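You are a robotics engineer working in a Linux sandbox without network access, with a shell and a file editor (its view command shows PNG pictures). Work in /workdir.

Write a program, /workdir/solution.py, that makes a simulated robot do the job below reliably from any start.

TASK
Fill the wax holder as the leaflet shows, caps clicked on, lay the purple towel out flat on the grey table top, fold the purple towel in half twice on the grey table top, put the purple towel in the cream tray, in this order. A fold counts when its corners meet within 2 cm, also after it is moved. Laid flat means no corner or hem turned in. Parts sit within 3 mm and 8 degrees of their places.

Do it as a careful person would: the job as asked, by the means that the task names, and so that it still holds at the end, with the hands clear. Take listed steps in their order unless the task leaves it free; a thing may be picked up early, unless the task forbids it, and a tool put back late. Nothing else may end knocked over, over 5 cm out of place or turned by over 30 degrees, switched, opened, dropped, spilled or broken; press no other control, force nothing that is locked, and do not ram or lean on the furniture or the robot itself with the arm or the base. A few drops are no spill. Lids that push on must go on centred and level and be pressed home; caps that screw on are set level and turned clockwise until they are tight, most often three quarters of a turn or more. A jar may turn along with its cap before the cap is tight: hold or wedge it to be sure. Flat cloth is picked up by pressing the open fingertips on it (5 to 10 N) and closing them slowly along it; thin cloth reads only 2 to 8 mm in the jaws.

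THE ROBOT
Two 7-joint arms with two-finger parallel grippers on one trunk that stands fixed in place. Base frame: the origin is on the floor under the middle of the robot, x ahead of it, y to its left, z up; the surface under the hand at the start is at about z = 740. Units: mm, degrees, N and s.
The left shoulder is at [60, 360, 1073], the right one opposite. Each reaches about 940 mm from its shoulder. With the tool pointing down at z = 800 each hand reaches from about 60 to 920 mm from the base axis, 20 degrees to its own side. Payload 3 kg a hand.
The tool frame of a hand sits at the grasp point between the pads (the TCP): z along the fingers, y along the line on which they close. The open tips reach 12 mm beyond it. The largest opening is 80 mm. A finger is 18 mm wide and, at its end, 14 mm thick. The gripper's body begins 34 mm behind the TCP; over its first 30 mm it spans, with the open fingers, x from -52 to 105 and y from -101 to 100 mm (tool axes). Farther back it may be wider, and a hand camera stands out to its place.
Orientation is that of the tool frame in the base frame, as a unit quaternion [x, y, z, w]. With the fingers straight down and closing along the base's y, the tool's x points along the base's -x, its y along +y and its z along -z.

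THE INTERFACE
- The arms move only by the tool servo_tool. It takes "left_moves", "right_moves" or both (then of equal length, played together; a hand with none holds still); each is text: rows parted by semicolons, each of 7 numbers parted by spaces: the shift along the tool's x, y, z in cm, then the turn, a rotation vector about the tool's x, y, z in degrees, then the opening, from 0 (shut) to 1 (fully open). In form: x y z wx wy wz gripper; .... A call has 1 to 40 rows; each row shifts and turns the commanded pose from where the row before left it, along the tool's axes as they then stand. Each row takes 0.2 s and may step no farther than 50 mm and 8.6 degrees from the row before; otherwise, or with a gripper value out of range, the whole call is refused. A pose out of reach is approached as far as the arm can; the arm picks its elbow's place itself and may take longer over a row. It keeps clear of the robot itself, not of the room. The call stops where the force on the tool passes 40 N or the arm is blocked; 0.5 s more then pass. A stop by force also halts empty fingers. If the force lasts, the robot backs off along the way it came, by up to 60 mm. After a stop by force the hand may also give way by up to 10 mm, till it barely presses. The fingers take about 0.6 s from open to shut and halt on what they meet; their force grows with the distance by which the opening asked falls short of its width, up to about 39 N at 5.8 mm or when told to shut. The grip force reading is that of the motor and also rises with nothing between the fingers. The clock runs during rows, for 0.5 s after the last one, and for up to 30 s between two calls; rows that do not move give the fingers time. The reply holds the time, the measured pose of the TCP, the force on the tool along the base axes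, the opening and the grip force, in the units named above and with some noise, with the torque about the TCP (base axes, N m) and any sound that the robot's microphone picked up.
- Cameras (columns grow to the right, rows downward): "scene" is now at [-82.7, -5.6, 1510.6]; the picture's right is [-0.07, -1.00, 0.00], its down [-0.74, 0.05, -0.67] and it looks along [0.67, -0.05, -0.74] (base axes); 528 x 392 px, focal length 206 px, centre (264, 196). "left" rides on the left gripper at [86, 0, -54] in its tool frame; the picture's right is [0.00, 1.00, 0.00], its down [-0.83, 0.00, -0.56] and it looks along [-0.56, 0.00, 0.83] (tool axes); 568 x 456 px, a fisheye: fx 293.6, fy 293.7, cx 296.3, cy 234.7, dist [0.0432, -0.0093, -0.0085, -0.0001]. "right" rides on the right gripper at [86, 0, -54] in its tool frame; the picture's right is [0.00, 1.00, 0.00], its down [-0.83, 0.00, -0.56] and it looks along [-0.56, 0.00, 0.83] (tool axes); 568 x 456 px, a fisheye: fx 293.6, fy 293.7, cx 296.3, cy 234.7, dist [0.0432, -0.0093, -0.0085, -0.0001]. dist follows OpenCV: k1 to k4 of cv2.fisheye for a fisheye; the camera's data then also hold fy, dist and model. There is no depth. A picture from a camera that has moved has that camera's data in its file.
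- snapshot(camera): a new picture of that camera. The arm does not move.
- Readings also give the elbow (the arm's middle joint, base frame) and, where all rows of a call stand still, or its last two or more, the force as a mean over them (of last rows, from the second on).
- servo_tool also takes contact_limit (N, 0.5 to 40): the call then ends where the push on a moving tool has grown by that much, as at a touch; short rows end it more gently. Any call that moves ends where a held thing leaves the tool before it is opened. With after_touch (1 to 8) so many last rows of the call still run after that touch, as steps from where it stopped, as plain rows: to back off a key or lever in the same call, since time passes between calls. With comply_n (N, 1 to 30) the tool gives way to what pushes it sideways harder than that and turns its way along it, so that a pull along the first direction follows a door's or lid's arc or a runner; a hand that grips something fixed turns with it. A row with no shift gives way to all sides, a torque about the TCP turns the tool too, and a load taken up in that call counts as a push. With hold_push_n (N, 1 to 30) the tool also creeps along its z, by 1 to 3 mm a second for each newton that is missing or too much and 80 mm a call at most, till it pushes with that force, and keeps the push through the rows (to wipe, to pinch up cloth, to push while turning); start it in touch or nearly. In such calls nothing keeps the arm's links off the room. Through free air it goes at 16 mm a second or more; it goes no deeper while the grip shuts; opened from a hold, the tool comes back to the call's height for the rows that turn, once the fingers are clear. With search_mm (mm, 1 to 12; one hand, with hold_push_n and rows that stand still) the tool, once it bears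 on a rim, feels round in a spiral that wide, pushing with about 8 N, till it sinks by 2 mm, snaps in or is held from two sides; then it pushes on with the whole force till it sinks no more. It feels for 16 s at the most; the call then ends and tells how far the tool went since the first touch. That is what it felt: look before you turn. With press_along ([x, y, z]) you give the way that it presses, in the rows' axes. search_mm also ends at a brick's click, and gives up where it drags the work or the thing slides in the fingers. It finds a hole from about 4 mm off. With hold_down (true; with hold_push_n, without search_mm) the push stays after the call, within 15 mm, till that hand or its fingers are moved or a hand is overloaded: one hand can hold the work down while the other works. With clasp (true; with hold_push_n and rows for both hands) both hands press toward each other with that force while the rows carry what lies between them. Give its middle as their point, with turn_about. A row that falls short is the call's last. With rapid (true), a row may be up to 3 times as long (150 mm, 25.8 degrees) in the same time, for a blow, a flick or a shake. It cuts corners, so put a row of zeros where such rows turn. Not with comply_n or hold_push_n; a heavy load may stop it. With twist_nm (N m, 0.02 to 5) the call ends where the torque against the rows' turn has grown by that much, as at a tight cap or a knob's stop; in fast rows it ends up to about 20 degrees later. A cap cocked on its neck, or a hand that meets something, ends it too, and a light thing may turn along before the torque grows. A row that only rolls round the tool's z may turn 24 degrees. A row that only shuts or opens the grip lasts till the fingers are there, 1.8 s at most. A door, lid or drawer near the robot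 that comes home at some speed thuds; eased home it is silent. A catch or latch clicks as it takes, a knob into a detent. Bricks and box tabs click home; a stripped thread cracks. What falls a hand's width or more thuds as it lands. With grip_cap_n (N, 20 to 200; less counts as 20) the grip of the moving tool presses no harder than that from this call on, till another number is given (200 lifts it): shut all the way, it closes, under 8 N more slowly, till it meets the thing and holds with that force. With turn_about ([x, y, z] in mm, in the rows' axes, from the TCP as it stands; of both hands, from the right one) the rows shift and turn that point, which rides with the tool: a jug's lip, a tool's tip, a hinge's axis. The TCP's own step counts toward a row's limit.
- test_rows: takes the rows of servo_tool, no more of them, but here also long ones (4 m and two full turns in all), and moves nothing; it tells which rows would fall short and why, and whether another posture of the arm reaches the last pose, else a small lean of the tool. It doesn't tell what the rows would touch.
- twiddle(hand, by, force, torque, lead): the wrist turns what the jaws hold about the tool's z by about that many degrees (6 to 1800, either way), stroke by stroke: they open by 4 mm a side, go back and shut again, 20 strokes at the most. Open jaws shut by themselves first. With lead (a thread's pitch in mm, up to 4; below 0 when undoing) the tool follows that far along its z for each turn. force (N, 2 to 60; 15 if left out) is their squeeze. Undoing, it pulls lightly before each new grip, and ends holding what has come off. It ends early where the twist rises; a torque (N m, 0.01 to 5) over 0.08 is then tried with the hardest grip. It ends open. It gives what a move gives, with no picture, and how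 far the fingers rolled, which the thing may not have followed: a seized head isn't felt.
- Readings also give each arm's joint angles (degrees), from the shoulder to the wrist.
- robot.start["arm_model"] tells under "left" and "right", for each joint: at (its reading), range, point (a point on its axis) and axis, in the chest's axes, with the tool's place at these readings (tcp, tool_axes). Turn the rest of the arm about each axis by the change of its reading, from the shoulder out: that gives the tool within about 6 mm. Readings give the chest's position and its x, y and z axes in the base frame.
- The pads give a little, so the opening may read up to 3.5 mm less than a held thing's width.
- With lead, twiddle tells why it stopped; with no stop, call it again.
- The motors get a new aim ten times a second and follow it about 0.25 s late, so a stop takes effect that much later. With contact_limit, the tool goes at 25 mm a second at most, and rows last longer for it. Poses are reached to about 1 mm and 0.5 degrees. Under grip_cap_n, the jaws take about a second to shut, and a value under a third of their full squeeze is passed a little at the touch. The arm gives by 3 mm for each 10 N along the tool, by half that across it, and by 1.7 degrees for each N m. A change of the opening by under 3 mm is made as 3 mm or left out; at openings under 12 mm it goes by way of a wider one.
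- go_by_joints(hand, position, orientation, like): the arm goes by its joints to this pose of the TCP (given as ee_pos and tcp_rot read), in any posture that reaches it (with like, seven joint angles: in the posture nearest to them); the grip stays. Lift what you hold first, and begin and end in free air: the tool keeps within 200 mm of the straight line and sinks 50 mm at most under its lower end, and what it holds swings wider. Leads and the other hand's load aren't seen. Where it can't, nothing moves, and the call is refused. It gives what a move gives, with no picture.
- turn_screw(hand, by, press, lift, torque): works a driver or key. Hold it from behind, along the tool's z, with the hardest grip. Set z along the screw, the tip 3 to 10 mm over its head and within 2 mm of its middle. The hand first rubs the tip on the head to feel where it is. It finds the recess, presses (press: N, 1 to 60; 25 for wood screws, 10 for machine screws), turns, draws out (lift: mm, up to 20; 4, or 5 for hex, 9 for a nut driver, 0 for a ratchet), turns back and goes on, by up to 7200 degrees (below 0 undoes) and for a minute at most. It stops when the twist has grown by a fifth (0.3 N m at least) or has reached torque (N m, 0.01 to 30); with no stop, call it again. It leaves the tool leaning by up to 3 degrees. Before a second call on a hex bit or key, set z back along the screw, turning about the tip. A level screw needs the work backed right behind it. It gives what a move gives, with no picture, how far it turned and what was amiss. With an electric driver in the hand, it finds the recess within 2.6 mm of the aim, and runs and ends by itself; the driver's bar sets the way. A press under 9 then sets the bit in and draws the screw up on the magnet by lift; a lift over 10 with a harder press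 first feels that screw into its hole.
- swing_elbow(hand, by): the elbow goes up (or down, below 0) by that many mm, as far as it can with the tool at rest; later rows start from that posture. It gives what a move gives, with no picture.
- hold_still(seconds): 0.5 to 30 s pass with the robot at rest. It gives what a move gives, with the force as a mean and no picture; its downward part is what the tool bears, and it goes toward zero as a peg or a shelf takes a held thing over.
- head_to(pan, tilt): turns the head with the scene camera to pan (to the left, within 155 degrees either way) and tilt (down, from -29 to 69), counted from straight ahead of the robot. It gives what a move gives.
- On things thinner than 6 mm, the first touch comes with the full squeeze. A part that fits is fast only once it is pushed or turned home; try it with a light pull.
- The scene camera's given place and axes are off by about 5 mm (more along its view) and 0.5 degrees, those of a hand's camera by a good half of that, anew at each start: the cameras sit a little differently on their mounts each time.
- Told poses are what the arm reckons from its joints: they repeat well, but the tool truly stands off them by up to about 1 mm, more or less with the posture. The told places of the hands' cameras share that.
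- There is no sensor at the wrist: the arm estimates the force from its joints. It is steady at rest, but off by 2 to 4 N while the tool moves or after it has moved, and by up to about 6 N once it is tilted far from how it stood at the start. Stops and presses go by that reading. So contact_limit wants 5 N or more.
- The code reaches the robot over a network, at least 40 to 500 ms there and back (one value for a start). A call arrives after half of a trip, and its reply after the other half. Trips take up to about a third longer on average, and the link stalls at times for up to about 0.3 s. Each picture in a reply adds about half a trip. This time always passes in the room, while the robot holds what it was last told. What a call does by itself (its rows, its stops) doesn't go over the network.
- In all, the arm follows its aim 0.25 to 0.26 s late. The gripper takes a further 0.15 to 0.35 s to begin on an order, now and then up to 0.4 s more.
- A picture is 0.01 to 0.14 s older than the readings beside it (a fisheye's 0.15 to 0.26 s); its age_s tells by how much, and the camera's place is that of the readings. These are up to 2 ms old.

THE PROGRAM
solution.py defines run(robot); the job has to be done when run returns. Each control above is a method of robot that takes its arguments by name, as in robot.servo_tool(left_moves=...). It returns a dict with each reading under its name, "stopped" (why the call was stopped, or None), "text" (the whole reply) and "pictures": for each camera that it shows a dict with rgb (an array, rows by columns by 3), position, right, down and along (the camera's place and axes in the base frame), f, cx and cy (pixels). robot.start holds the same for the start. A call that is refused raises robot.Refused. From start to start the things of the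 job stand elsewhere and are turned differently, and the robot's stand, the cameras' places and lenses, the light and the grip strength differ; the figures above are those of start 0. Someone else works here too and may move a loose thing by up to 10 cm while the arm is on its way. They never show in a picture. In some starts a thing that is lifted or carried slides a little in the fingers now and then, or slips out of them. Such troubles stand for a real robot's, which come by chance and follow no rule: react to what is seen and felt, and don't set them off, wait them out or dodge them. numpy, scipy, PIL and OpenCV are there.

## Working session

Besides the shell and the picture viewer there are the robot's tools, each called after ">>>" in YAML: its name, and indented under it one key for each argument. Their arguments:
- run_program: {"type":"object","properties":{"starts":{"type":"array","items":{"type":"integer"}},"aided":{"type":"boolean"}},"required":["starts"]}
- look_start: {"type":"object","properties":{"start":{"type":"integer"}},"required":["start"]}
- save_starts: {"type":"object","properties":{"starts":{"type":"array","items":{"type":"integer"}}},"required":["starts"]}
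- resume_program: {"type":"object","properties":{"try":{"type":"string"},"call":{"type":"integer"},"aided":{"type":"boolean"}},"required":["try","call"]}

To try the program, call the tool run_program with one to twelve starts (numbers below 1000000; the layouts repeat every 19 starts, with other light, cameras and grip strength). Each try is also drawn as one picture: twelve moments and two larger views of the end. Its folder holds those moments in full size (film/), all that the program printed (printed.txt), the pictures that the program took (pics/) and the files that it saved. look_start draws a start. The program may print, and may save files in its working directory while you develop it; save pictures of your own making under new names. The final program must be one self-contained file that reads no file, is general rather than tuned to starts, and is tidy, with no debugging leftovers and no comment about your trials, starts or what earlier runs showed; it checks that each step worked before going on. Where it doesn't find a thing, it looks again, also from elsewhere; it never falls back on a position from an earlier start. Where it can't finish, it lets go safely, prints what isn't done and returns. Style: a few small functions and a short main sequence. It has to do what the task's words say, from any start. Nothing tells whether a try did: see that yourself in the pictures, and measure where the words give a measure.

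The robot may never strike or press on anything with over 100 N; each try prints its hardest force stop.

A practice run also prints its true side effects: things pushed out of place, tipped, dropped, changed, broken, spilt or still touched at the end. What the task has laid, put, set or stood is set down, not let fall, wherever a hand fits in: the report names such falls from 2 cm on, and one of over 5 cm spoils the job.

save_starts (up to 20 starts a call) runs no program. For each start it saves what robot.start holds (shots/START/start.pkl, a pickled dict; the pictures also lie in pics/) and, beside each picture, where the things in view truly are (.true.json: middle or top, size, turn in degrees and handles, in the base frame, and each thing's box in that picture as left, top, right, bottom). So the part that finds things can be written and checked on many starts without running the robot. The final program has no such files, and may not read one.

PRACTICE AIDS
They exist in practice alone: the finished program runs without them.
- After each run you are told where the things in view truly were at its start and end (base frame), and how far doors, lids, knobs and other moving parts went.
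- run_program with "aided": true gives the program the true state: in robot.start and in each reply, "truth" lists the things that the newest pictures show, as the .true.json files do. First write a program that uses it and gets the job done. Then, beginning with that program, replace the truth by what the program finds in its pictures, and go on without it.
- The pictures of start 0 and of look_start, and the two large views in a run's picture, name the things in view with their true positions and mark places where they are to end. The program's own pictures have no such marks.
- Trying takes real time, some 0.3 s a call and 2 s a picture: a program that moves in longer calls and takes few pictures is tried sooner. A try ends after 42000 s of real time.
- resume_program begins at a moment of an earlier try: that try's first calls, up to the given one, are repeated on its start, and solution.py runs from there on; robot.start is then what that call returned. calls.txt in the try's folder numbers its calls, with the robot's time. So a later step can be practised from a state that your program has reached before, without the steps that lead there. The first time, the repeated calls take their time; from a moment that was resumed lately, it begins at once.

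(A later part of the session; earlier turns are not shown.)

```bash
cd /workdir && cat src/f_towel.py src/f_wfold.py src/g_main.py
```

```text
# ---------------------------------------------------------------- handling the towel

AHEAD, ACROSS = np.eye(3)[:2]
PINCH_LEVEL = TABLE + 15
# The course that lays the hanging towel toward the robot: how far ahead of the near hem's place, and how high.
COURSE = [(440, 1180), (440, 1155), (300, 1050), (185, 950), (97, 850), (60, 795), (40, 768)]
Corner = namedtuple("Corner", "hand tip hem")


def leaning(hand, pos, rot, most=55):
    """A pose of the tool, leant ahead or back as little as lets the arm reach it with ease."""
    poses = [(abs(angle), Pose(pos, about("y", angle) * rot)) for angle in sorted(range(-most, most + 1, 5), key=abs)]
    return min(poses, key=lambda pose: 1.5 * pose[0] + strain(hand, pose[1]))[1]


def lane_of(bench):
    """The right and left bounds of the free stretch of table between the tray and the holder."""
    return bench.tray.apply(TRAY.skin)[:, 1].max(), bench.holder.apply(HOLDER.skin)[:, 1].min()


def leaflet_foot(bench, y):
    """How far ahead the towel can lie at a place in the lane."""
    ends = bench.leaflet.apply(LEAFLET.solids[0].corners[[2, 1]])
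    return np.interp([y - TOWEL_WIDTH / 2, y + TOWEL_WIDTH / 2], ends[:, 1], ends[:, 0]).min()


def far_limit(bench, y):
    """How far ahead the upright hands can work at a place in the lane."""
    return min(745, leaflet_foot(bench, y) - 105)


def towel_place(bench):
    """Where the middle of the flat towel's near hem is to lie, for the hands to work on it most easily."""
    right, left = lane_of(bench)
    spaces, options = [bench.space(hand=hand) for hand in SIDE], []
    for y in np.arange(right + 155, max(left - 150, right + 160), 8):
        x, far = min(max(bench.corner[0] + 20, 300), leaflet_foot(bench, y) - TOWEL_LENGTH - 3), far_limit(bench, y)
        costs = [space.cost(Pose(np.array([ahead, y + side * 125, z]), facing(-90 * side)), 50)
                 for space, side in zip(spaces, SIDE.values())
                 for ahead, z in ((x + 15, 760), (x + 60, 795), (x + 100, 850), (far - 90, 850), (far - 35, 772))]
        options.append((np.minimum(costs, 200).sum() + abs(y) / 5 + max(0, right + 195 - y), x, y))
    return np.array(min(options)[1:])


def carry(bench, ways, **limits):
    """Move hands that hold the towel."""
    arrived = bench.rig.move(ways, **{"step": 18, **limits})
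    if not all(bench.rig.holds(hand) for hand in ways):
        raise Surprise("the towel slipped out")
    return arrived


def look_down(bench):
    """The views of both hands from above the towel."""
    rig, (x, y), ways = bench.rig, bench.towel, {}
    for hand, side in SIDE.items():
        above = np.array([np.clip(x, 400, 720), np.clip(y, -330, 250) + 110 * side, 1000])
        ways[hand] = [Way(at(rig.pos(hand), max(rig.pos(hand)[2], 950))),
                      Way(*leaning(hand, above, facing(-90 * side, -10)), 80)]
    rig.move(ways)
    return [rig.look(hand) for hand in SIDE]


def overlook(bench, height=4):
    """Find the towel's outline at a height above the table."""
    for _ in range(3):
        middle, bench.views = bench.towel, look_down(bench)
        outline = towel_outline(bench.views, middle, height)
        bench.towel = (outline.min(0) + outline.max(0)) / 2
        if np.linalg.norm(bench.towel - middle) < 70:
            break
    return outline


def step_aside(bench, hand):
    bench.hand = hand
    bench.park()


def release(bench, hands, opening, onward=np.zeros(3)):
    """Open the jaws, the trailing finger at rest, and leave upward, brushing the hem onward."""
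    rig = bench.rig
    stops = [(opening / 2, 0), (opening / 2, 0), (opening / 2, 0), (opening / 2, 12), (55, 20), (55, 85)]
    rig.move({hand: [Way(*leaning(hand, rig.pos(hand) + by * onward + lift * UP, rig.rot(hand), 20 * (lift > 0)), opening)
                     for by, lift in stops] for hand in hands}, step=20)


def slide(bench, starts, ways):
    """Press on the cloth with the open fingertips and slide it over the table."""
    rig, hands = bench.rig, list(starts)
    if rig.move({hand: [Way(*start.raised(130), 80), Way(*start.raised(20))] for hand, start in starts.items()}):
        rig.move({hand: [Way(*start)] for hand, start in starts.items()}, step=5, contact_limit=6)
        rig.stay(hands, rows=4, hold_push_n=4)
        rig.move({hand: [Way(at(way.pos, rig.pos(hand)[2]), way.rot) for way in ways[hand]] for hand in hands},
                 step=12, turn=6, hold_push_n=4)
        release(bench, hands, 80)


def pinch(bench, tools, opening, push, least=0):
    """Press the open fingertips on the cloth and shut them along it; tell whether all hands hold enough of it."""
    rig, hands = bench.rig, list(tools)
    if not rig.move({hand: [Way(*tool.raised(70), opening), Way(*tool.raised(30))] for hand, tool in tools.items()}):
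        return False
    rig.move({hand: [Way(*tool)] for hand, tool in tools.items()}, step=5, contact_limit=10)
    rig.stay(hands, rows=4, hold_push_n=push)
    rig.stay(hands, 0, hold_push_n=push)
    rig.move({hand: [Way(tool.pos + 22 * UP)] for hand, tool in tools.items()}, step=10)
    rig.stay(hands, 0)
    if all(rig.holds(hand) and rig.width(hand) > least for hand in hands):
        return True
    release(bench, hands, opening)


def corner_pinch(tip, turn, tilt):
    """The pose of the tool at a corner, turned from its bisector toward one of the hems."""
    inward = heading(tip.outward) + 180
    return Pose(at(tip.point, PINCH_LEVEL) + about("z", inward + turn / 4).apply([29, 0, 0]), facing(inward + turn, tilt))


def corner_pinches(bench, hand, tip, hem):
    """Turns and tilts with which a hand can take a corner, the best first; hem is 1 or -1 for the hem to close across."""
    space, options = bench.space(hand=hand), []
    for turn, tilt in product((-60, -45, -30, 30, 45, 60), range(-30, 41, 10)):
        cost = space.cost(corner_pinch(tip, turn, tilt).raised(4), 60)
        options.append((cost + abs(tilt) + 2 * min(abs(turn + 45 * hem), 50), turn, tilt))
    return ranked(options)


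def choose_corners(bench, outline, luck):
    """The likeliest two corners of a short hem, the far one first; failing that, one corner to draw the towel out by."""
    options, corners = [], {hand: [] for hand in SIDE}
    for tip in tips_of(outline):
        doubt = tip.doubt + 16 * bulk_at(bench.views, tip) + 30 * (tip.point[0] < bench.corner[0]) + luck()
        for hand, hem in product(SIDE, (1, -1)):
            for cost, _, _ in corner_pinches(bench, hand, tip, hem)[:1]:
                corners[hand].append((doubt + cost / 12, Corner(hand, tip, hem)))
                options.append((doubt + cost / 12 + 65, [Corner(hand, tip, hem)]))
    for (one, left), (other, right) in product(*corners.values()):
        length, span = left.hem * (right.tip.index - left.tip.index) % len(outline), left.tip.point - right.tip.point
        if left.hem != right.hem and np.linalg.norm(span) > 170 and span[1] > -0.2 * abs(span[0]):
            misfit = max((length - 295) / 5, (275 - length) / 8, 0)
            options.append((one + other + misfit + 4 * right.hem, [left, right][::1 if span[0] > 0 else -1]))
    if not options:
        raise Surprise("the towel can't be reached")
    return ranked(options)[0][1]


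def take_corner(bench, hand, tip, hem):
    """Pinch a corner; where that fails, try again with the hand turned another way."""
    rig, tried = bench.rig, []
    for _, turn, tilt in corner_pinches(bench, hand, tip, hem):
        tool, opening = corner_pinch(tip, turn, tilt), 52 + 6 * len(tried)
        ways = [Way(at(rig.pos(hand), 915)), Way(at(tool.pos, 915), tool.rot, opening), Way(at(tool.pos, 840))]
        if any(abs(turn - other) < 25 for other in tried) or not rig.can(hand, ways + [Way(*tool)]):
            continue
        if not rig.move({hand: ways}):
            break
        tips = tips_of(towel_outline([rig.look(hand)], tip.point, 6))
        again = min(tips, key=lambda one: one.doubt + np.linalg.norm(one.point - tip.point) / 2, default=None)
        if again is None or np.linalg.norm(again.point - tip.point) > 45:
            break
        swing = wrap(heading(again.outward) - heading(tip.outward))
        if pinch(bench, {hand: corner_pinch(again, turn - swing + np.clip(swing, -15, 15), tilt)}, opening, 7):
            return
        tried.append(turn)
    raise Surprise("the towel's corner can't be taken")


def make_room(bench, hand, pivot):
    """Swing and lean a hand that holds a corner to its own side, about the corner that the other hand is to take."""
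    tool = bench.rig.tool(hand)
    hem = at(tool.pos[:2] - pivot, 0)
    for lean, swing in product((30, 20, 10), (15, 0)):
        turn = about("z", np.clip(wrap(90 * SIDE[hand] - heading(hem)), -swing, swing))
        aside = Pose(at(pivot, 805) + 0.93 * turn.apply(hem), about("x", -lean * SIDE[hand]) * turn * tool.rot)
        if np.isfinite(bench.space(hand=hand).cost(aside, 20)):
            return carry(bench, {hand: [Way(*aside)]})


def take_corners(bench, corners):
    step_aside(bench, OTHER[corners[0].hand])
    take_corner(bench, *corners[0])
    for corner in corners[1:]:
        make_room(bench, OTHER[corner.hand], corner.tip.point)
        take_corner(bench, *corner)


def draw_nearer(bench, outline):
    """Slide a spread towel whose best corners lie too far ahead toward the robot; tell whether that was needed."""
    corners = corners_in(outline)
    near_flaw, _, far_flaw, _ = abs(sides_of(corners) - TOWEL_WIDTH) + [
        doubt_at(outline, corners[i]) + doubt_at(outline, corners[i - 3]) for i in range(4)]
    by = corners[2:, 0].max() - 785
    if by < 15 or far_flaw > min(45, near_flaw - 15) or area_of(outline) < 0.6:
        return False
    starts = {hand: Pose(np.array([740, corners[2:, 1].mean() + 85 * side, PINCH_LEVEL]), facing(-90 * side))
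              for hand, side in SIDE.items()}
    slide(bench, starts, {hand: [Way(start.pos - by * AHEAD)] for hand, start in starts.items()})
    return True


def abreast(hands, x, y, z, span):
    """Ways that hold the towel's corners side by side, with the jaws across the hem."""
    return {hand: Way(*leaning(hand, np.array([x, y + SIDE[hand] * span / 2, z]), facing(-90 * SIDE[hand])))
            for hand in hands}


def in_step(stops):
    """Each hand's ways, from a list of stops for the hands together."""
    return {hand: [stop[hand] for stop in stops] for hand in stops[0]}


def hang(bench, hands):
    """Lift the held corners till the towel hangs, and stretch the hem between them; return the hands' span."""
    rig, y, span = bench.rig, bench.place[1], 190 * (len(hands) - 1)
    x = np.clip(bench.place[0] + 200, 500, 620)
    lifted, ends = {hand: Way(at(rig.pos(hand), 900), rig.rot(hand)) for hand in hands}, abreast(hands, x, y, 1180, span)
    half = {hand: path(hand, lifted[hand], [ends[hand]], np.inf, np.inf, 2)[0] for hand in hands}
    middle = np.mean([way.pos for way in half.values()], axis=0)
    half = {hand: Way(middle + max(span / 2, np.linalg.norm(way.pos - middle)) * unit(way.pos - middle), way.rot)
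            for hand, way in half.items()}
    carry(bench, in_step([lifted, half, ends]))
    if span:
        carry(bench, in_step([abreast(hands, x, y, 1180, 290)]), step=2, contact_limit=5)
        span = rig.pos("left")[1] - rig.pos("right")[1] - 6
    return span


def lay_down(bench):
    """Lay what the hands hold of the towel at its place, drawing it toward the robot."""
    x, y = bench.place
    for _ in SIDE:
        hands = [hand for hand in SIDE if bench.rig.holds(hand)]
        if not hands:
            return
        with looking_again():
            if len(hands) == 1:
                step_aside(bench, OTHER[hands[0]])
            span = hang(bench, hands)
            stops = [abreast(hands, min(x + ahead, 945 if span else 860), y, z, span) for ahead, z in COURSE]
            if not carry(bench, in_step(stops), step=15):
                carry(bench, in_step(stops[-3:]))
            release(bench, hands, 26, -AHEAD)
            bench.towel = np.array([x + TOWEL_LENGTH / 2, y])


def lay_flat(bench):
    """Lay the towel out, again if need be, till it is flat; return its outline."""
    dice = np.random.default_rng()
    for attempt in range(14):
        with looking_again():
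            outline = overlook(bench)
            if lies_flat(outline):
                return outline
            if draw_nearer(bench, outline):
                outline = overlook(bench)
            take_corners(bench, choose_corners(bench, outline, lambda: dice.normal(0, attempt / 2)))
        lay_down(bench)
    raise Failed("the towel does not lie flat")


# ---------------------------------------------------------------- folding

# How to fold: the pinch (from the hem, from the sides, opening, lean and push), the arc and where it ends.
# The first fold ends a little aside, since in the second the inner layer has the shorter way round.
Fold = namedtuple("Fold", "layers inside inset opening lean push least rise end_height end_lean short aside size")
FIRST_FOLD = Fold(1, 15, 30, 50, 0, 7, 0, 110, 772, 0, 36, -10, (296, 204))
SECOND_FOLD = Fold(2, 18, 28, 52, 6, 8, 5.6, 85, 788, -15, 52, 4, (200, 144))
LAYER = 5.0


def hem_poses(corners, ahead, offset, inset, z, lean):
    """The poses of both hands at the left and right corner of a hem; lean points the fingers ahead."""
    turn = about("z", heading(ahead))
    return {hand: Pose(at(corner, z) + turn.apply([offset[0], offset[1] - side * inset, 0]),
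                       turn * about("y", -lean) * facing(-90 * side))
            for (hand, side), corner in zip(SIDE.items(), corners)}


def take_hem(bench, outline, how):
    """Pinch the near hem at both ends, with all of its layers; return the towel's corners and the hands' poses."""
    rig, z = bench.rig, PINCH_LEVEL + (how.opening / 2 + 14) * np.sin(np.radians(how.lean))
    for attempt in range(4):
        corners, opening = corners_in(outline), how.opening + 4 * attempt
        tools = hem_poses(corners[:2], ahead_of(corners), (how.inside, 0), how.inset, z, how.lean)
        rig.move({hand: [Way(at(tool.pos, 880), tool.rot, opening)] for hand, tool in tools.items()})
        again = corners_in(towel_outline([rig.look(hand) for hand in SIDE], bench.towel, how.layers * LAYER))
        if np.allclose(again[:2], corners[:2], atol=10) and pinch(bench, tools, opening, how.push, how.least):
            return corners, tools
        outline = overlook(bench, how.layers * LAYER)
    raise Surprise("the towel's hem can't be taken")


def swing_over(bench, starts, far_corners, ahead, how, shares):
    """Carry the hem along a part of an arc that ends at the far corners."""
    ends = hem_poses(far_corners, ahead, (-how.short, how.aside), how.inset, how.end_height, how.end_lean)
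    ways = {hand: [] for hand in SIDE}
    for hand, share in product(SIDE, shares):
        start, end = starts[hand], ends[hand]
        pos = start.pos + share * (end.pos - start.pos) + how.rise * np.sin(np.pi * share) * UP
        turn = Rotation.from_rotvec(share * (end.rot * start.rot.inv()).as_rotvec())
        ways[hand].append(Way(*leaning(hand, pos, turn * start.rot)))
    carry(bench, ways, step=20)


def is_folded(outline, how):
    """Whether an outline is no larger than a true fold leaves it, and about as full."""
    corners, size = corners_in(outline), np.array(how.size * 2)
    return area_of(outline) > 0.44 / how.layers and np.allclose(sides_of(corners), size, atol=16)


def fold(bench, outline, how):
    """Fold the near hem onto the far one; return the new outline."""
    rig = bench.rig
    corners, tools = take_hem(bench, outline, how)
    ahead, (far, y) = ahead_of(corners), corners[2:].mean(0)
    back = max(30, far - min(745, far_limit(bench, y) + 35)) * ahead
    starts = {hand: Pose(at(tool.pos[:2] - back, 776), tool.rot) for hand, tool in tools.items()}
    carry(bench, {hand: [Way(*leaning(hand, *start))] for hand, start in starts.items()})
    swing_over(bench, starts, corners[:1:-1] - back, ahead, how, np.arange(1, 6) / 8)
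    seen = corners_in(towel_outline([rig.look(hand) for hand in SIDE], bench.towel, how.layers * LAYER))
    swing_over(bench, starts, seen[:1:-1], ahead, how, np.arange(6, 9) / 8)
    release(bench, list(SIDE), 20 + 8 * how.layers, at(ahead, 0))
    bench.towel = seen[2:].mean(0) - ahead * how.size[1] / 2
    outline = overlook(bench, 2 * how.layers * LAYER)
    if not is_folded(outline, how):
        raise Surprise("the fold's corners don't meet")
    return outline


def spin(bench, outline):
    """Press on the folded towel with the open right hand and turn it, its open edge to the left; return its outline."""
    corners, (x, y) = corners_in(outline), bench.place
    start = Pose(at(corners.mean(0), PINCH_LEVEL + 7), facing(heading(ahead_of(corners))))
    bench.towel = np.array([x + 170, max(y, lane_of(bench)[0] + 187)])
    bench.rig.move({"left": [Way(np.array([480, 330, 1000]))]})
    slide(bench, {"right": start}, {"right": [Way(bench.towel, rot) for rot in (start.rot, facing(108), facing(95))]})
    outline = overlook(bench, 2 * LAYER)
    if not np.allclose(sides_of(corners_in(outline)), FIRST_FOLD.size[::-1] * 2, atol=25):
        raise Surprise("the folded towel did not turn")
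    return outline


def in_tray(bench, outline):
    inside = bench.tray.inv().apply(np.insert(outline, 2, TABLE, axis=1))
    return TRAY.solids[0].depth(inside + 10 * UP).min() > -3


def put_in_tray(bench, outline):
    """Take the four layers at the open edge, next to the towel's corners, and lay them in the tray."""
    rig = bench.rig
    step_aside(bench, "left")
    find_tray(bench)
    for attempt in range(3):
        corners = corners_in(outline)
        turn, scoop = about("z", heading(ahead_of(corners))), about("x", -8) * facing()
        tool = Pose(at(corners[3], PINCH_LEVEL + 6) + turn.apply([-45, -16 - 3 * attempt, 0]), turn * scoop)
        rig.move({"right": [Way(at(tool.pos, 900), tool.rot, 64)]})
        again = corners_in(towel_outline([rig.look("right")], bench.towel, 4 * LAYER))
        if np.allclose(again[3], corners[3], atol=12) and pinch(bench, {"right": tool}, 64, 10):
            break
        outline = overlook(bench, 4 * LAYER)
        step_aside(bench, "left")
    lift = [Way(at(tool.pos + turn.apply([0, -by, 0]), z)) for by, z in ((5, 800), (50, 900), (110, 990))]
    lay = [Way(*leaning("right", at(bench.tray.apply([by - 72, 20, 0]), z), bench.tray.rot * about("z", 90) * scoop))
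           for by, z in ((160, 990), (150, 940), (90, 890), (35, 825), (0, 778))]
    carry(bench, {"right": lift + lay}, step=20, turn=6)
    release(bench, ["right"], 48)
    bench.towel = bench.tray.pos[:2]
    view = bench.look_from(Pose(at(bench.towel + [60, 0], 980), facing(0, -20)))
    if not in_tray(bench, towel_outline([view], bench.towel, 4 * LAYER)):
        raise Surprise("the towel is not in the tray")


def put_towel_away(bench):
    bench.towel = bench.cloth[:, :2].mean(0)
    bench.cloth = bench.cloth[:0]
    bench.place = towel_place(bench)
    for _ in range(3):
        with looking_again():
            outline = fold(bench, lay_flat(bench), FIRST_FOLD)
            outline = fold(bench, spin(bench, outline), SECOND_FOLD)
            return put_in_tray(bench, outline)
        lay_down(bench)
    raise Failed("the towel is not folded and in the tray")


# ---------------------------------------------------------------- the job

def leave(bench):
    """Put down what is still held and take both hands clear."""
    with looking_again():
        if bench.hold:
            bench.use(bench.hold.hand)
            for spot in free_spots(bench, bench.hold.part, bench.hand)[:1]:
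                set_on_table(bench, Pose(at(spot, TABLE), bench.tool().rot))
        lay_down(bench)
        for hand in SIDE:
            step_aside(bench, hand)


def run(robot):
    bench = Bench(Rig(robot))
    to_do = ["fill the wax holder", "lay out and fold the towel and put it in the tray"]
    try:
        survey(bench, calibrate=True)
        calibrate_right(bench)
        find_tray(bench)
        fill_holder(bench)
        del to_do[0]
        put_towel_away(bench)
        print("done")
    except (Failed, Surprise) as trouble:
        print("%s; not done: %s" % (trouble, "; ".join(to_do)))
    leave(bench)
```

```bash
cd /workdir && cat src/d_plan.py src/f_sight.py src/b_things.py
```

```text
# ---------------------------------------------------------------- planning

Grip = namedtuple("Grip", "cost tool width side")


def corners_of(boxes):
    return np.array([corner for low, high in boxes for corner in product(*zip(low, high))])


def gap(boxes, points):
    """The least distance from the boxes to the points."""
    points = points[(points ** 2).sum(1) < 260 ** 2]
    outside = np.maximum(boxes[:, None, 0] - points, points - boxes[:, None, 1]).clip(0)
    return np.sqrt((outside ** 2).sum(-1).min(initial=1e4))


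def ranked(options):
    return sorted((option for option in options if np.isfinite(option[0])), key=lambda option: option[0])


def strain(hand, tool):
    """How awkward a pose of the tool is for the arm; infinite where it is out of reach."""
    axis, offset = tool.rot.apply(UP), tool.pos - SHOULDER[hand]
    out = unit(offset * [1, 1, 0])
    wrist = offset - 207 * axis - 88 * unit(np.cross(axis, np.cross(UP, out)))
    roll = lean_and_yaw(hand, *tool)[1] - heading(out) + 45 * SIDE[hand]
    cramped = max(0, 255 - np.linalg.norm(wrist[:2]))
    if cramped > 85 or wrist @ out < 140 or np.linalg.norm(wrist) > 716 or abs(roll) > 158:
        return np.inf
    stretched = max(0, np.linalg.norm(wrist) - 680)
    return stretched + cramped ** 2 / 40 + max(0, abs(roll) + cramped - 120) / 2 + abs(roll) / 50


@lru_cache
def ways_to_hold(kind):
    """Grips in a part's own frame, from its top and, for a cap, from its open end too."""
    found = []
    for side, height, tilt in product((0,) if kind.round else (0, 90), kind.grips, range(-180, 180, 5)):
        if abs(tilt) <= 65 or kind.hollow and abs(tilt) >= 120:
            outline = [solid for solid in kind.solids if solid.foot < height - 8][-1].outline
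            width = np.ptp(outline[:, int(side == 0)])
            tool = Pose((height if abs(tilt) < 90 else kind.height - height) * UP, facing(side, tilt))
            skin = tool.inv().apply(kind.skin)
            if gap(BODY, skin) > 2.5 and gap(fingers(width + 2), skin) > 0.3:
                found.append(Grip(abs(wrap(tilt, 180)) + 1.5 * (height - kind.grips[0]), tool, width, side))
    return found


class Space:
    """The room that a hand has among obstacles, which are given as points."""

    def __init__(self, hand, obstacles):
        self.hand, self.obstacles = hand, obstacles

    def cost(self, tool, opening):
        """The cost of a pose of the hand; infinite where it can't be there."""
        cost = strain(self.hand, tool)
        if np.isinf(cost) or tool.apply(corners_of(fingers(opening)))[:, 2].min() < TABLE + 1:
            return np.inf
        room = min(tool.apply(corners_of(BODY))[:, 2].min() - TABLE,
                   gap(np.concatenate([BODY, fingers(opening)]), tool.inv().apply(self.obstacles)))
        return np.inf if room < 3 else cost + 60 * np.exp(-room / 8)

    def grips(self, kind, pose):
        """For each way to hold a part, the easiest pose of the tool that takes it where it is."""
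        turned = [pose * standing(0, 0, spin, 0) for spin in kind.spins]
        if kind.round and pose.tilt() > 45 and pose.tilt() < 135:
            turned = [one for one in turned if abs(one.rot.apply([0, 1, 0])[2]) < 0.05]
        for grip in ways_to_hold(kind):
            options = []
            for tool in (one * grip.tool for one in turned):
                if tool.tilt() < 119 or abs(tool.rot.apply([0, 1, 0])[2]) > 0.05:
                    continue
                lift = max(0, TABLE + 2.5 - tool.apply(corners_of(fingers(grip.width)))[:, 2].min(),
                           TABLE + 5 - tool.apply(corners_of(BODY))[:, 2].min())
                if lift < (5 if pose.tilt() < 45 else 9):
                    cost = grip.cost + self.cost(tool.raised(lift), grip.width + 14) + 2 * lift
                    options.append(grip._replace(cost=cost, tool=tool.raised(lift)))
            yield from ranked(options)[:1]

    def seatings(self, kind, held, width, seat):
        """Poses of the tool that put a held part on its seat, the easiest first."""
        tools = [seat * standing(0, 0, spin, 0) * held.inv() for spin in kind.spins]
        return ranked((self.cost(tool, width + 8), tool) for tool in tools if tool.tilt() > 110)

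    def set_downs(self, kind, held, width, spots):
        """Poses of the tool that stand a held part on the table, or lay it down if it is held upside down."""
        rest = kind.rests[int(held.tilt() < 90)]
        turns = [rest.rot * about("z", spin) * held.rot.inv() for spin in kind.spins]
        level = min(turns, key=lambda rot: 3 * abs(rot.apply([0, 1, 0])[2]) + rot.apply(UP)[2])
        if abs(level.apply([0, 1, 0])[2]) > 0.15:
            return []
        tilt = np.degrees(np.arctan2(-level.apply([1, 0, 0])[2], -level.apply(UP)[2]))
        depth, _, height = np.ptp((facing(0, tilt) * held.rot).apply(kind.skin), axis=0)
        settles = 0.6 * heading([height, depth]) * kind.hollow  # from this lean a cap drops level by itself
        options = []
        for spot, yaw, lean in product(spots, range(0, 360, 45), {0, settles / 2, settles}):
            tool = Pose(0 * UP, facing(yaw, tilt - lean * np.sign(tilt)))
            points = (tool * held).apply(kind.skin)
            tool = Pose(at(spot - points.mean(0)[:2], TABLE - points[:, 2].min()), tool.rot)
            options.append((self.cost(tool, width + 20) + lean + abs(tilt) / 2, tool))
        return ranked(options)

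    def eased(self, tool):
        """The pose shifted toward or away from the shoulder, to where the arm turns the hand freely."""
        out = (tool.pos - SHOULDER[self.hand]) * [1, 1, 0]
        reach = np.linalg.norm(out)
        return Pose(tool.pos + out * (np.clip(reach, 400, 620) / reach - 1), tool.rot)

    def route(self, start, end, load=None):
        """Ways from one pose to another: up, across above all parts and clear of the obstacles, and down.

        The load is given as points in the tool frame; it is allowed to hang lower than it was gripped.
        """
        boxes = np.array([*BODY, *fingers(80)] + ([] if load is None else [[load.min(0), load.max(0)]]))
        stops = [start, self.eased(start), self.eased(end), end]
        poses = path(self.hand, Way(*start), [Way(*stop) for stop in stops], 25, 12)
        hang = min(pose.rot.apply(corners_of(boxes))[:, 2].min() for pose in poses) - 25 * (load is not None)
        lowest = max(ABOVE_PARTS - hang, start.pos[2], end.pos[2])
        for height in np.arange(lowest, max(lowest + 1, 1250), 15):
            frames = (Pose(at(pose.pos, height), pose.rot) for pose in poses)
            if all(gap(boxes, frame.inv().apply(self.obstacles)) > 10 for frame in frames):
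                break
        return [Way(at(stop.pos, height), stop.rot) for stop in stops] + [Way(*end)]


# ---------------------------------------------------------------- seeing the towel

TOWEL_LENGTH, TOWEL_WIDTH = 409.0, 296.0
Tip = namedtuple("Tip", "doubt index point outward")


def towel_outline(views, middle, height):
    """The towel's outline at a height above the table, counter-clockwise, a point for each millimetre."""
    grid = middle + 1.5 * np.stack(np.mgrid[-260:260, -260:260], -1)
    cloth = np.full(grid.shape[:2], 2.0)
    for view in views:
        pixels, seen = view.level_plane(grid, height)
        cloth = np.where(seen, np.minimum(cloth, sample(view.likeness("purple"), pixels)), cloth)
    points = largest_patch(ndimage.binary_closing((cloth > 0.5) & (cloth < 2), iterations=2), grid)
    if len(points) < 100:
        raise Surprise("the towel is not in view")
    points = ndimage.gaussian_filter1d(points, 1.2, axis=0, mode="wrap")
    points = points[::int(np.sign(cv2.contourArea(points.astype(np.float32), oriented=True)))]
    run = np.r_[0, np.cumsum(np.linalg.norm(np.diff(points, axis=0), axis=1))]
    return np.stack([np.interp(np.arange(run[-1] + 1), run, column) for column in points.T], 1)


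def tip_at(outline, index):
    """Judge a point of an outline as a corner of the towel: two straight hems that meet about square."""
    hems = [np.take(outline, index + way * np.arange(6, 40), 0, mode="wrap") - outline[index] for way in (1, -1)]
    doubt, runs = 0, []
    for hem in hems:
        run = unit(hem[17:].mean(0) - hem[:17].mean(0))
        aside = hem @ [run[1], -run[0]]
        doubt, runs = doubt + 4 * aside.std() + 2 * abs(aside.mean()), runs + [run]
    angle = (heading(runs[1]) - heading(runs[0])) % 360
    return Tip(doubt + max(0.6 * (angle - 90), 0.2 * (85 - angle), 0), index, outline[index], -unit(runs[0] + runs[1]))


def tips_of(outline):
    """The places where an outline may show a corner of the towel."""
    tips = [tip_at(outline, index) for index in range(len(outline))]
    doubts = np.array([tip.doubt for tip in tips])
    return [tips[i] for i in np.flatnonzero(doubts == ndimage.minimum_filter1d(doubts, 51, mode="wrap")) if doubts[i] < 50]


def bulk_at(views, tip):
    """How much the cloth at a tip stands up from the table, as a fold does and a corner doesn't."""
    inward = [about("z", turn).apply(at(-tip.outward, 0))[:2] for turn in (-20, 0, 20)]
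    spots = np.concatenate([tip.point + depth * np.array(inward) for depth in range(8, 33, 6)])
    high, low = ([view.project(np.insert(spots, 2, TABLE + height, axis=1)) for view in views] for height in (35, 5))
    filled = np.min([sample(view.likeness("purple"), pixels) for view, pixels in zip(views, high)], axis=0)
    shades = [np.log(sample(view.soft, pixels).sum(1) + 1) for view, pixels in zip(views, low)]
    return filled.mean() + 1.5 * (shades[0] - shades[-1]).std()


def corners_in(outline):
    """The corners of an outline that is about a rectangle: near left, near right, far right, far left."""
    turn = about("z", wrap(cv2.minAreaRect(outline.astype(np.float32))[2], 90)).as_matrix()[:2, :2]
    return outline[(outline @ turn @ np.array([[-1, -1, 1, 1], [1, -1, -1, 1]])).argmax(0)]


def sides_of(corners):
    """The lengths of the near, right, far and left sides."""
    return np.linalg.norm(np.roll(corners, -1, 0) - corners, axis=1)


def ahead_of(corners):
    return unit(corners[2:].sum(0) - corners[:2].sum(0))


def doubt_at(outline, point):
    return tip_at(outline, np.linalg.norm(outline - point, axis=1).argmin()).doubt


def area_of(outline):
    """The share of the whole towel that an outline takes in."""
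    return cv2.contourArea(outline.astype(np.float32)) / TOWEL_LENGTH / TOWEL_WIDTH


def lies_flat(outline):
    """Whether an outline is that of the whole towel, long side ahead, with no corner or hem turned in."""
    corners = corners_in(outline)
    return (area_of(outline) > 0.975 and max(doubt_at(outline, corner) for corner in corners) < 25
            and np.allclose(sides_of(corners), [TOWEL_WIDTH - 4, TOWEL_LENGTH + 8] * 2, atol=14))


# ---------------------------------------------------------------- things

def box(length, width, x=0.0, y=0.0):
    return np.array([[1, 1], [-1, 1], [-1, -1], [1, -1]]) * [length / 2, width / 2] + [x, y]


def disc(diameter, x=0.0, y=0.0):
    angles = np.radians(np.arange(0, 360, 11.25))
    return np.c_[np.cos(angles), np.sin(angles)] * diameter / 2 + [x, y]


def between(start, end, spacing):
    count = int(np.ceil(np.linalg.norm(end - start) / spacing))
    return start + (np.arange(count)[:, None] + 0.5) / count * (end - start)


class Solid:
    """A convex body of one colour, drawn between an outline at its foot and one at its top."""

    def __init__(self, colour, outline, foot, top, taper=(1, 1), lean=0):
        self.colour, self.outline, self.foot, self.top, self.taper = colour, outline, foot, top, taper
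        count, middle = len(outline), outline.mean(0)
        low = np.c_[outline, [foot] * count]
        high = np.c_[middle + (outline - middle) * taper + [lean, 0], [top] * count]
        walls = np.cross(np.roll(low, -1, 0) - low, high - low)
        self.normals = np.r_[walls / np.linalg.norm(walls, axis=1)[:, None], [-UP, UP]]
        self.offsets = (self.normals * np.r_[low, low[:1], high[:1]]).sum(1)
        self.corners = np.r_[low, high]
        edges = [edge for i in range(count) for edge in (
            (low[i - 1], low[i], (i - 1) % count, count), (high[i - 1], high[i], (i - 1) % count, count + 1),
            (low[i], high[i], (i - 1) % count, i))]
        spacing = max(4, np.ptp(outline) / 50)
        marks = [(point, a, b) for start, end, a, b in edges for point in between(start, end, spacing)]
        self.marks = np.array([mark[0] for mark in marks])
        self.faces = np.array([mark[1:] for mark in marks])

    def shifted(self, by):
        return Solid(self.colour, self.outline + by[:2], self.foot + by[2], self.top + by[2], self.taper)

    def depth(self, points):
        """How far the points lie inside."""
        return (self.offsets - points @ self.normals.T).min(-1)

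    def blocks(self, eye, points):
        """Whether the body stands between the eye and each point."""
        rate = (points - eye) @ self.normals.T
        share = (self.offsets - 0.3 - self.normals @ eye) / np.where(abs(rate) < 1e-9, 1e-9, rate)
        return np.where(rate < 0, share, 0).max(1) < np.where(rate > 0, share, 1).min(1).clip(max=1)


class Kind:
    """A sort of thing: its solids, the heights to grip it at and the other ways it may lie."""

    def __init__(self, name, solids, grips=(), falls=()):
        self.name, self.solids, self.grips = name, solids, grips
        self.hollow, self.in_shade = name.endswith("cap"), self
        self.height = max(solid.top for solid in solids)
        self.round = len(solids[0].outline) > 4
        self.spins = range(0, 360, 15 if self.round else 180)
        self.skin = thinned(np.concatenate([np.r_[s.corners, s.marks, faces_of(s)] for s in solids]))
        self.middle = self.height / 2 * UP
        self.rests = [standing(0, 0)] + [self.resting(rot) for rot in falls]

    def resting(self, rot):
        return Pose(at(-rot.apply(self.solids[0].corners.mean(0)), TABLE - rot.apply(self.skin)[:, 2].min()), rot)


def faces_of(solid):
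    """Points spread over the walls of a solid."""
    low, high = np.split(solid.corners, 2)
    rings = [low + s * (high - low) for s in np.linspace(0, 1, int((solid.top - solid.foot) / 14) + 2)]
    return np.concatenate([between(ring[i - 1], ring[i], 14) for ring in rings for i in range(len(ring))])


def thinned(points):
    return points[np.sort(np.unique(np.round(points / 7), axis=0, return_index=True)[1])]


def cartridge(colour):
    solids = [Solid(colour, box(43.4, 22.6), 0.3, 100), Solid("white", box(39.5, 18), 100, 114),
              Solid(colour, box(34, 11), 114, 120, (1, 0.6))]
    return Kind(colour + " cartridge", solids, (93, 99), (ON_FACE, ON_SIDE))


ON_FACE, ON_SIDE, UPSIDE_DOWN = about("x", 90), about("y", 90), about("x", 180)
HOLES = [box(46.4, 25.4, -36, 32), box(46.4, 25.4, 36, 32), disc(36.4, -36, -26), disc(46.4, 36, -26)]
HOLDER = Kind("holder", [Solid("wood", box(148, 124), 0, 34)] + [Solid("dark", hole, 33, 34) for hole in HOLES])
YELLOW, PINK = cartridge("yellow"), cartridge("pink")
TALC = Kind("talc shaker", [Solid("blue", disc(44), 1.5, 70), Solid("white", disc(37.5), 70, 81)], (60, 66, 83), (ON_FACE,))
OIL = Kind("oil bottle", [Solid("green", disc(33.5), 1.5, 64), Solid(None, disc(33.5), 64, 80, (0.5, 0.5)),
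                          Solid("green", disc(20), 80, 96)], (92,), (ON_FACE,))
TALC_CAP = Kind("talc cap", [Solid("blue", disc(44), 0, 16.5)], (14,), (ON_FACE,))
CAP = Kind("cartridge cap", [Solid("white", box(44, 23), 0, 26)], (16, 19), (ON_FACE, ON_SIDE))
CAP.in_shade = Kind("cartridge cap", [Solid("shaded", box(44, 23), 0, 26)])
CAP.rim = Kind("rim", [Solid("rim", box(42.5, 21.5), 0, 26)])
CAP.rim.rests = [CAP.resting(UPSIDE_DOWN)]
TALC_CAP.rim = Kind("rim", [Solid("rim", disc(42.5), 0, 16.5)])
TRAY = Kind("tray", [Solid("white", box(275, 235), 0, 28)])
LEAFLET = Kind("leaflet", [Solid("white", box(193, 420), 0, 265, (0.02, 1), 54)])

# The leaflet's steps: each part with its place in the holder's frame.
STEPS = [(YELLOW, (-36, 32, 6)), (PINK, (36, 32, 6)), (TALC, (36, -26, 6)), (OIL, (-36, -26, 6)),
         (TALC_CAP, (36, -26, 76)), (CAP, (-36, 32, 106)), (CAP, (36, 32, 106))]

# The hand as boxes (lowest corner, highest corner) in the tool frame: palm, back, camera, wrist.
BODY = np.array([[[-22, -102, -112], [22, 102, -34]], [[-52, -18, -86], [0, 18, -44]],
                 [[0, -22, -100], [106, 22, -37]], [[-55, -90, -230], [55, 90, -104]]], float)


def fingers(opening):
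    half = opening / 2
    one = np.array([[[-9, half, -6], [9, half + 14, 12]], [[-11, half + 4, -34], [11, half + 27, -6]]])
    return np.concatenate([one, np.sort(one * [1, -1, 1], axis=1)])


def block(low, high):
    return Solid(None, box(*(high - low)[:2], *(high + low)[:2] / 2), low[2], high[2])


HAND = Kind("hand", [block(low - 8, high + 8) for low, high in BODY])
```

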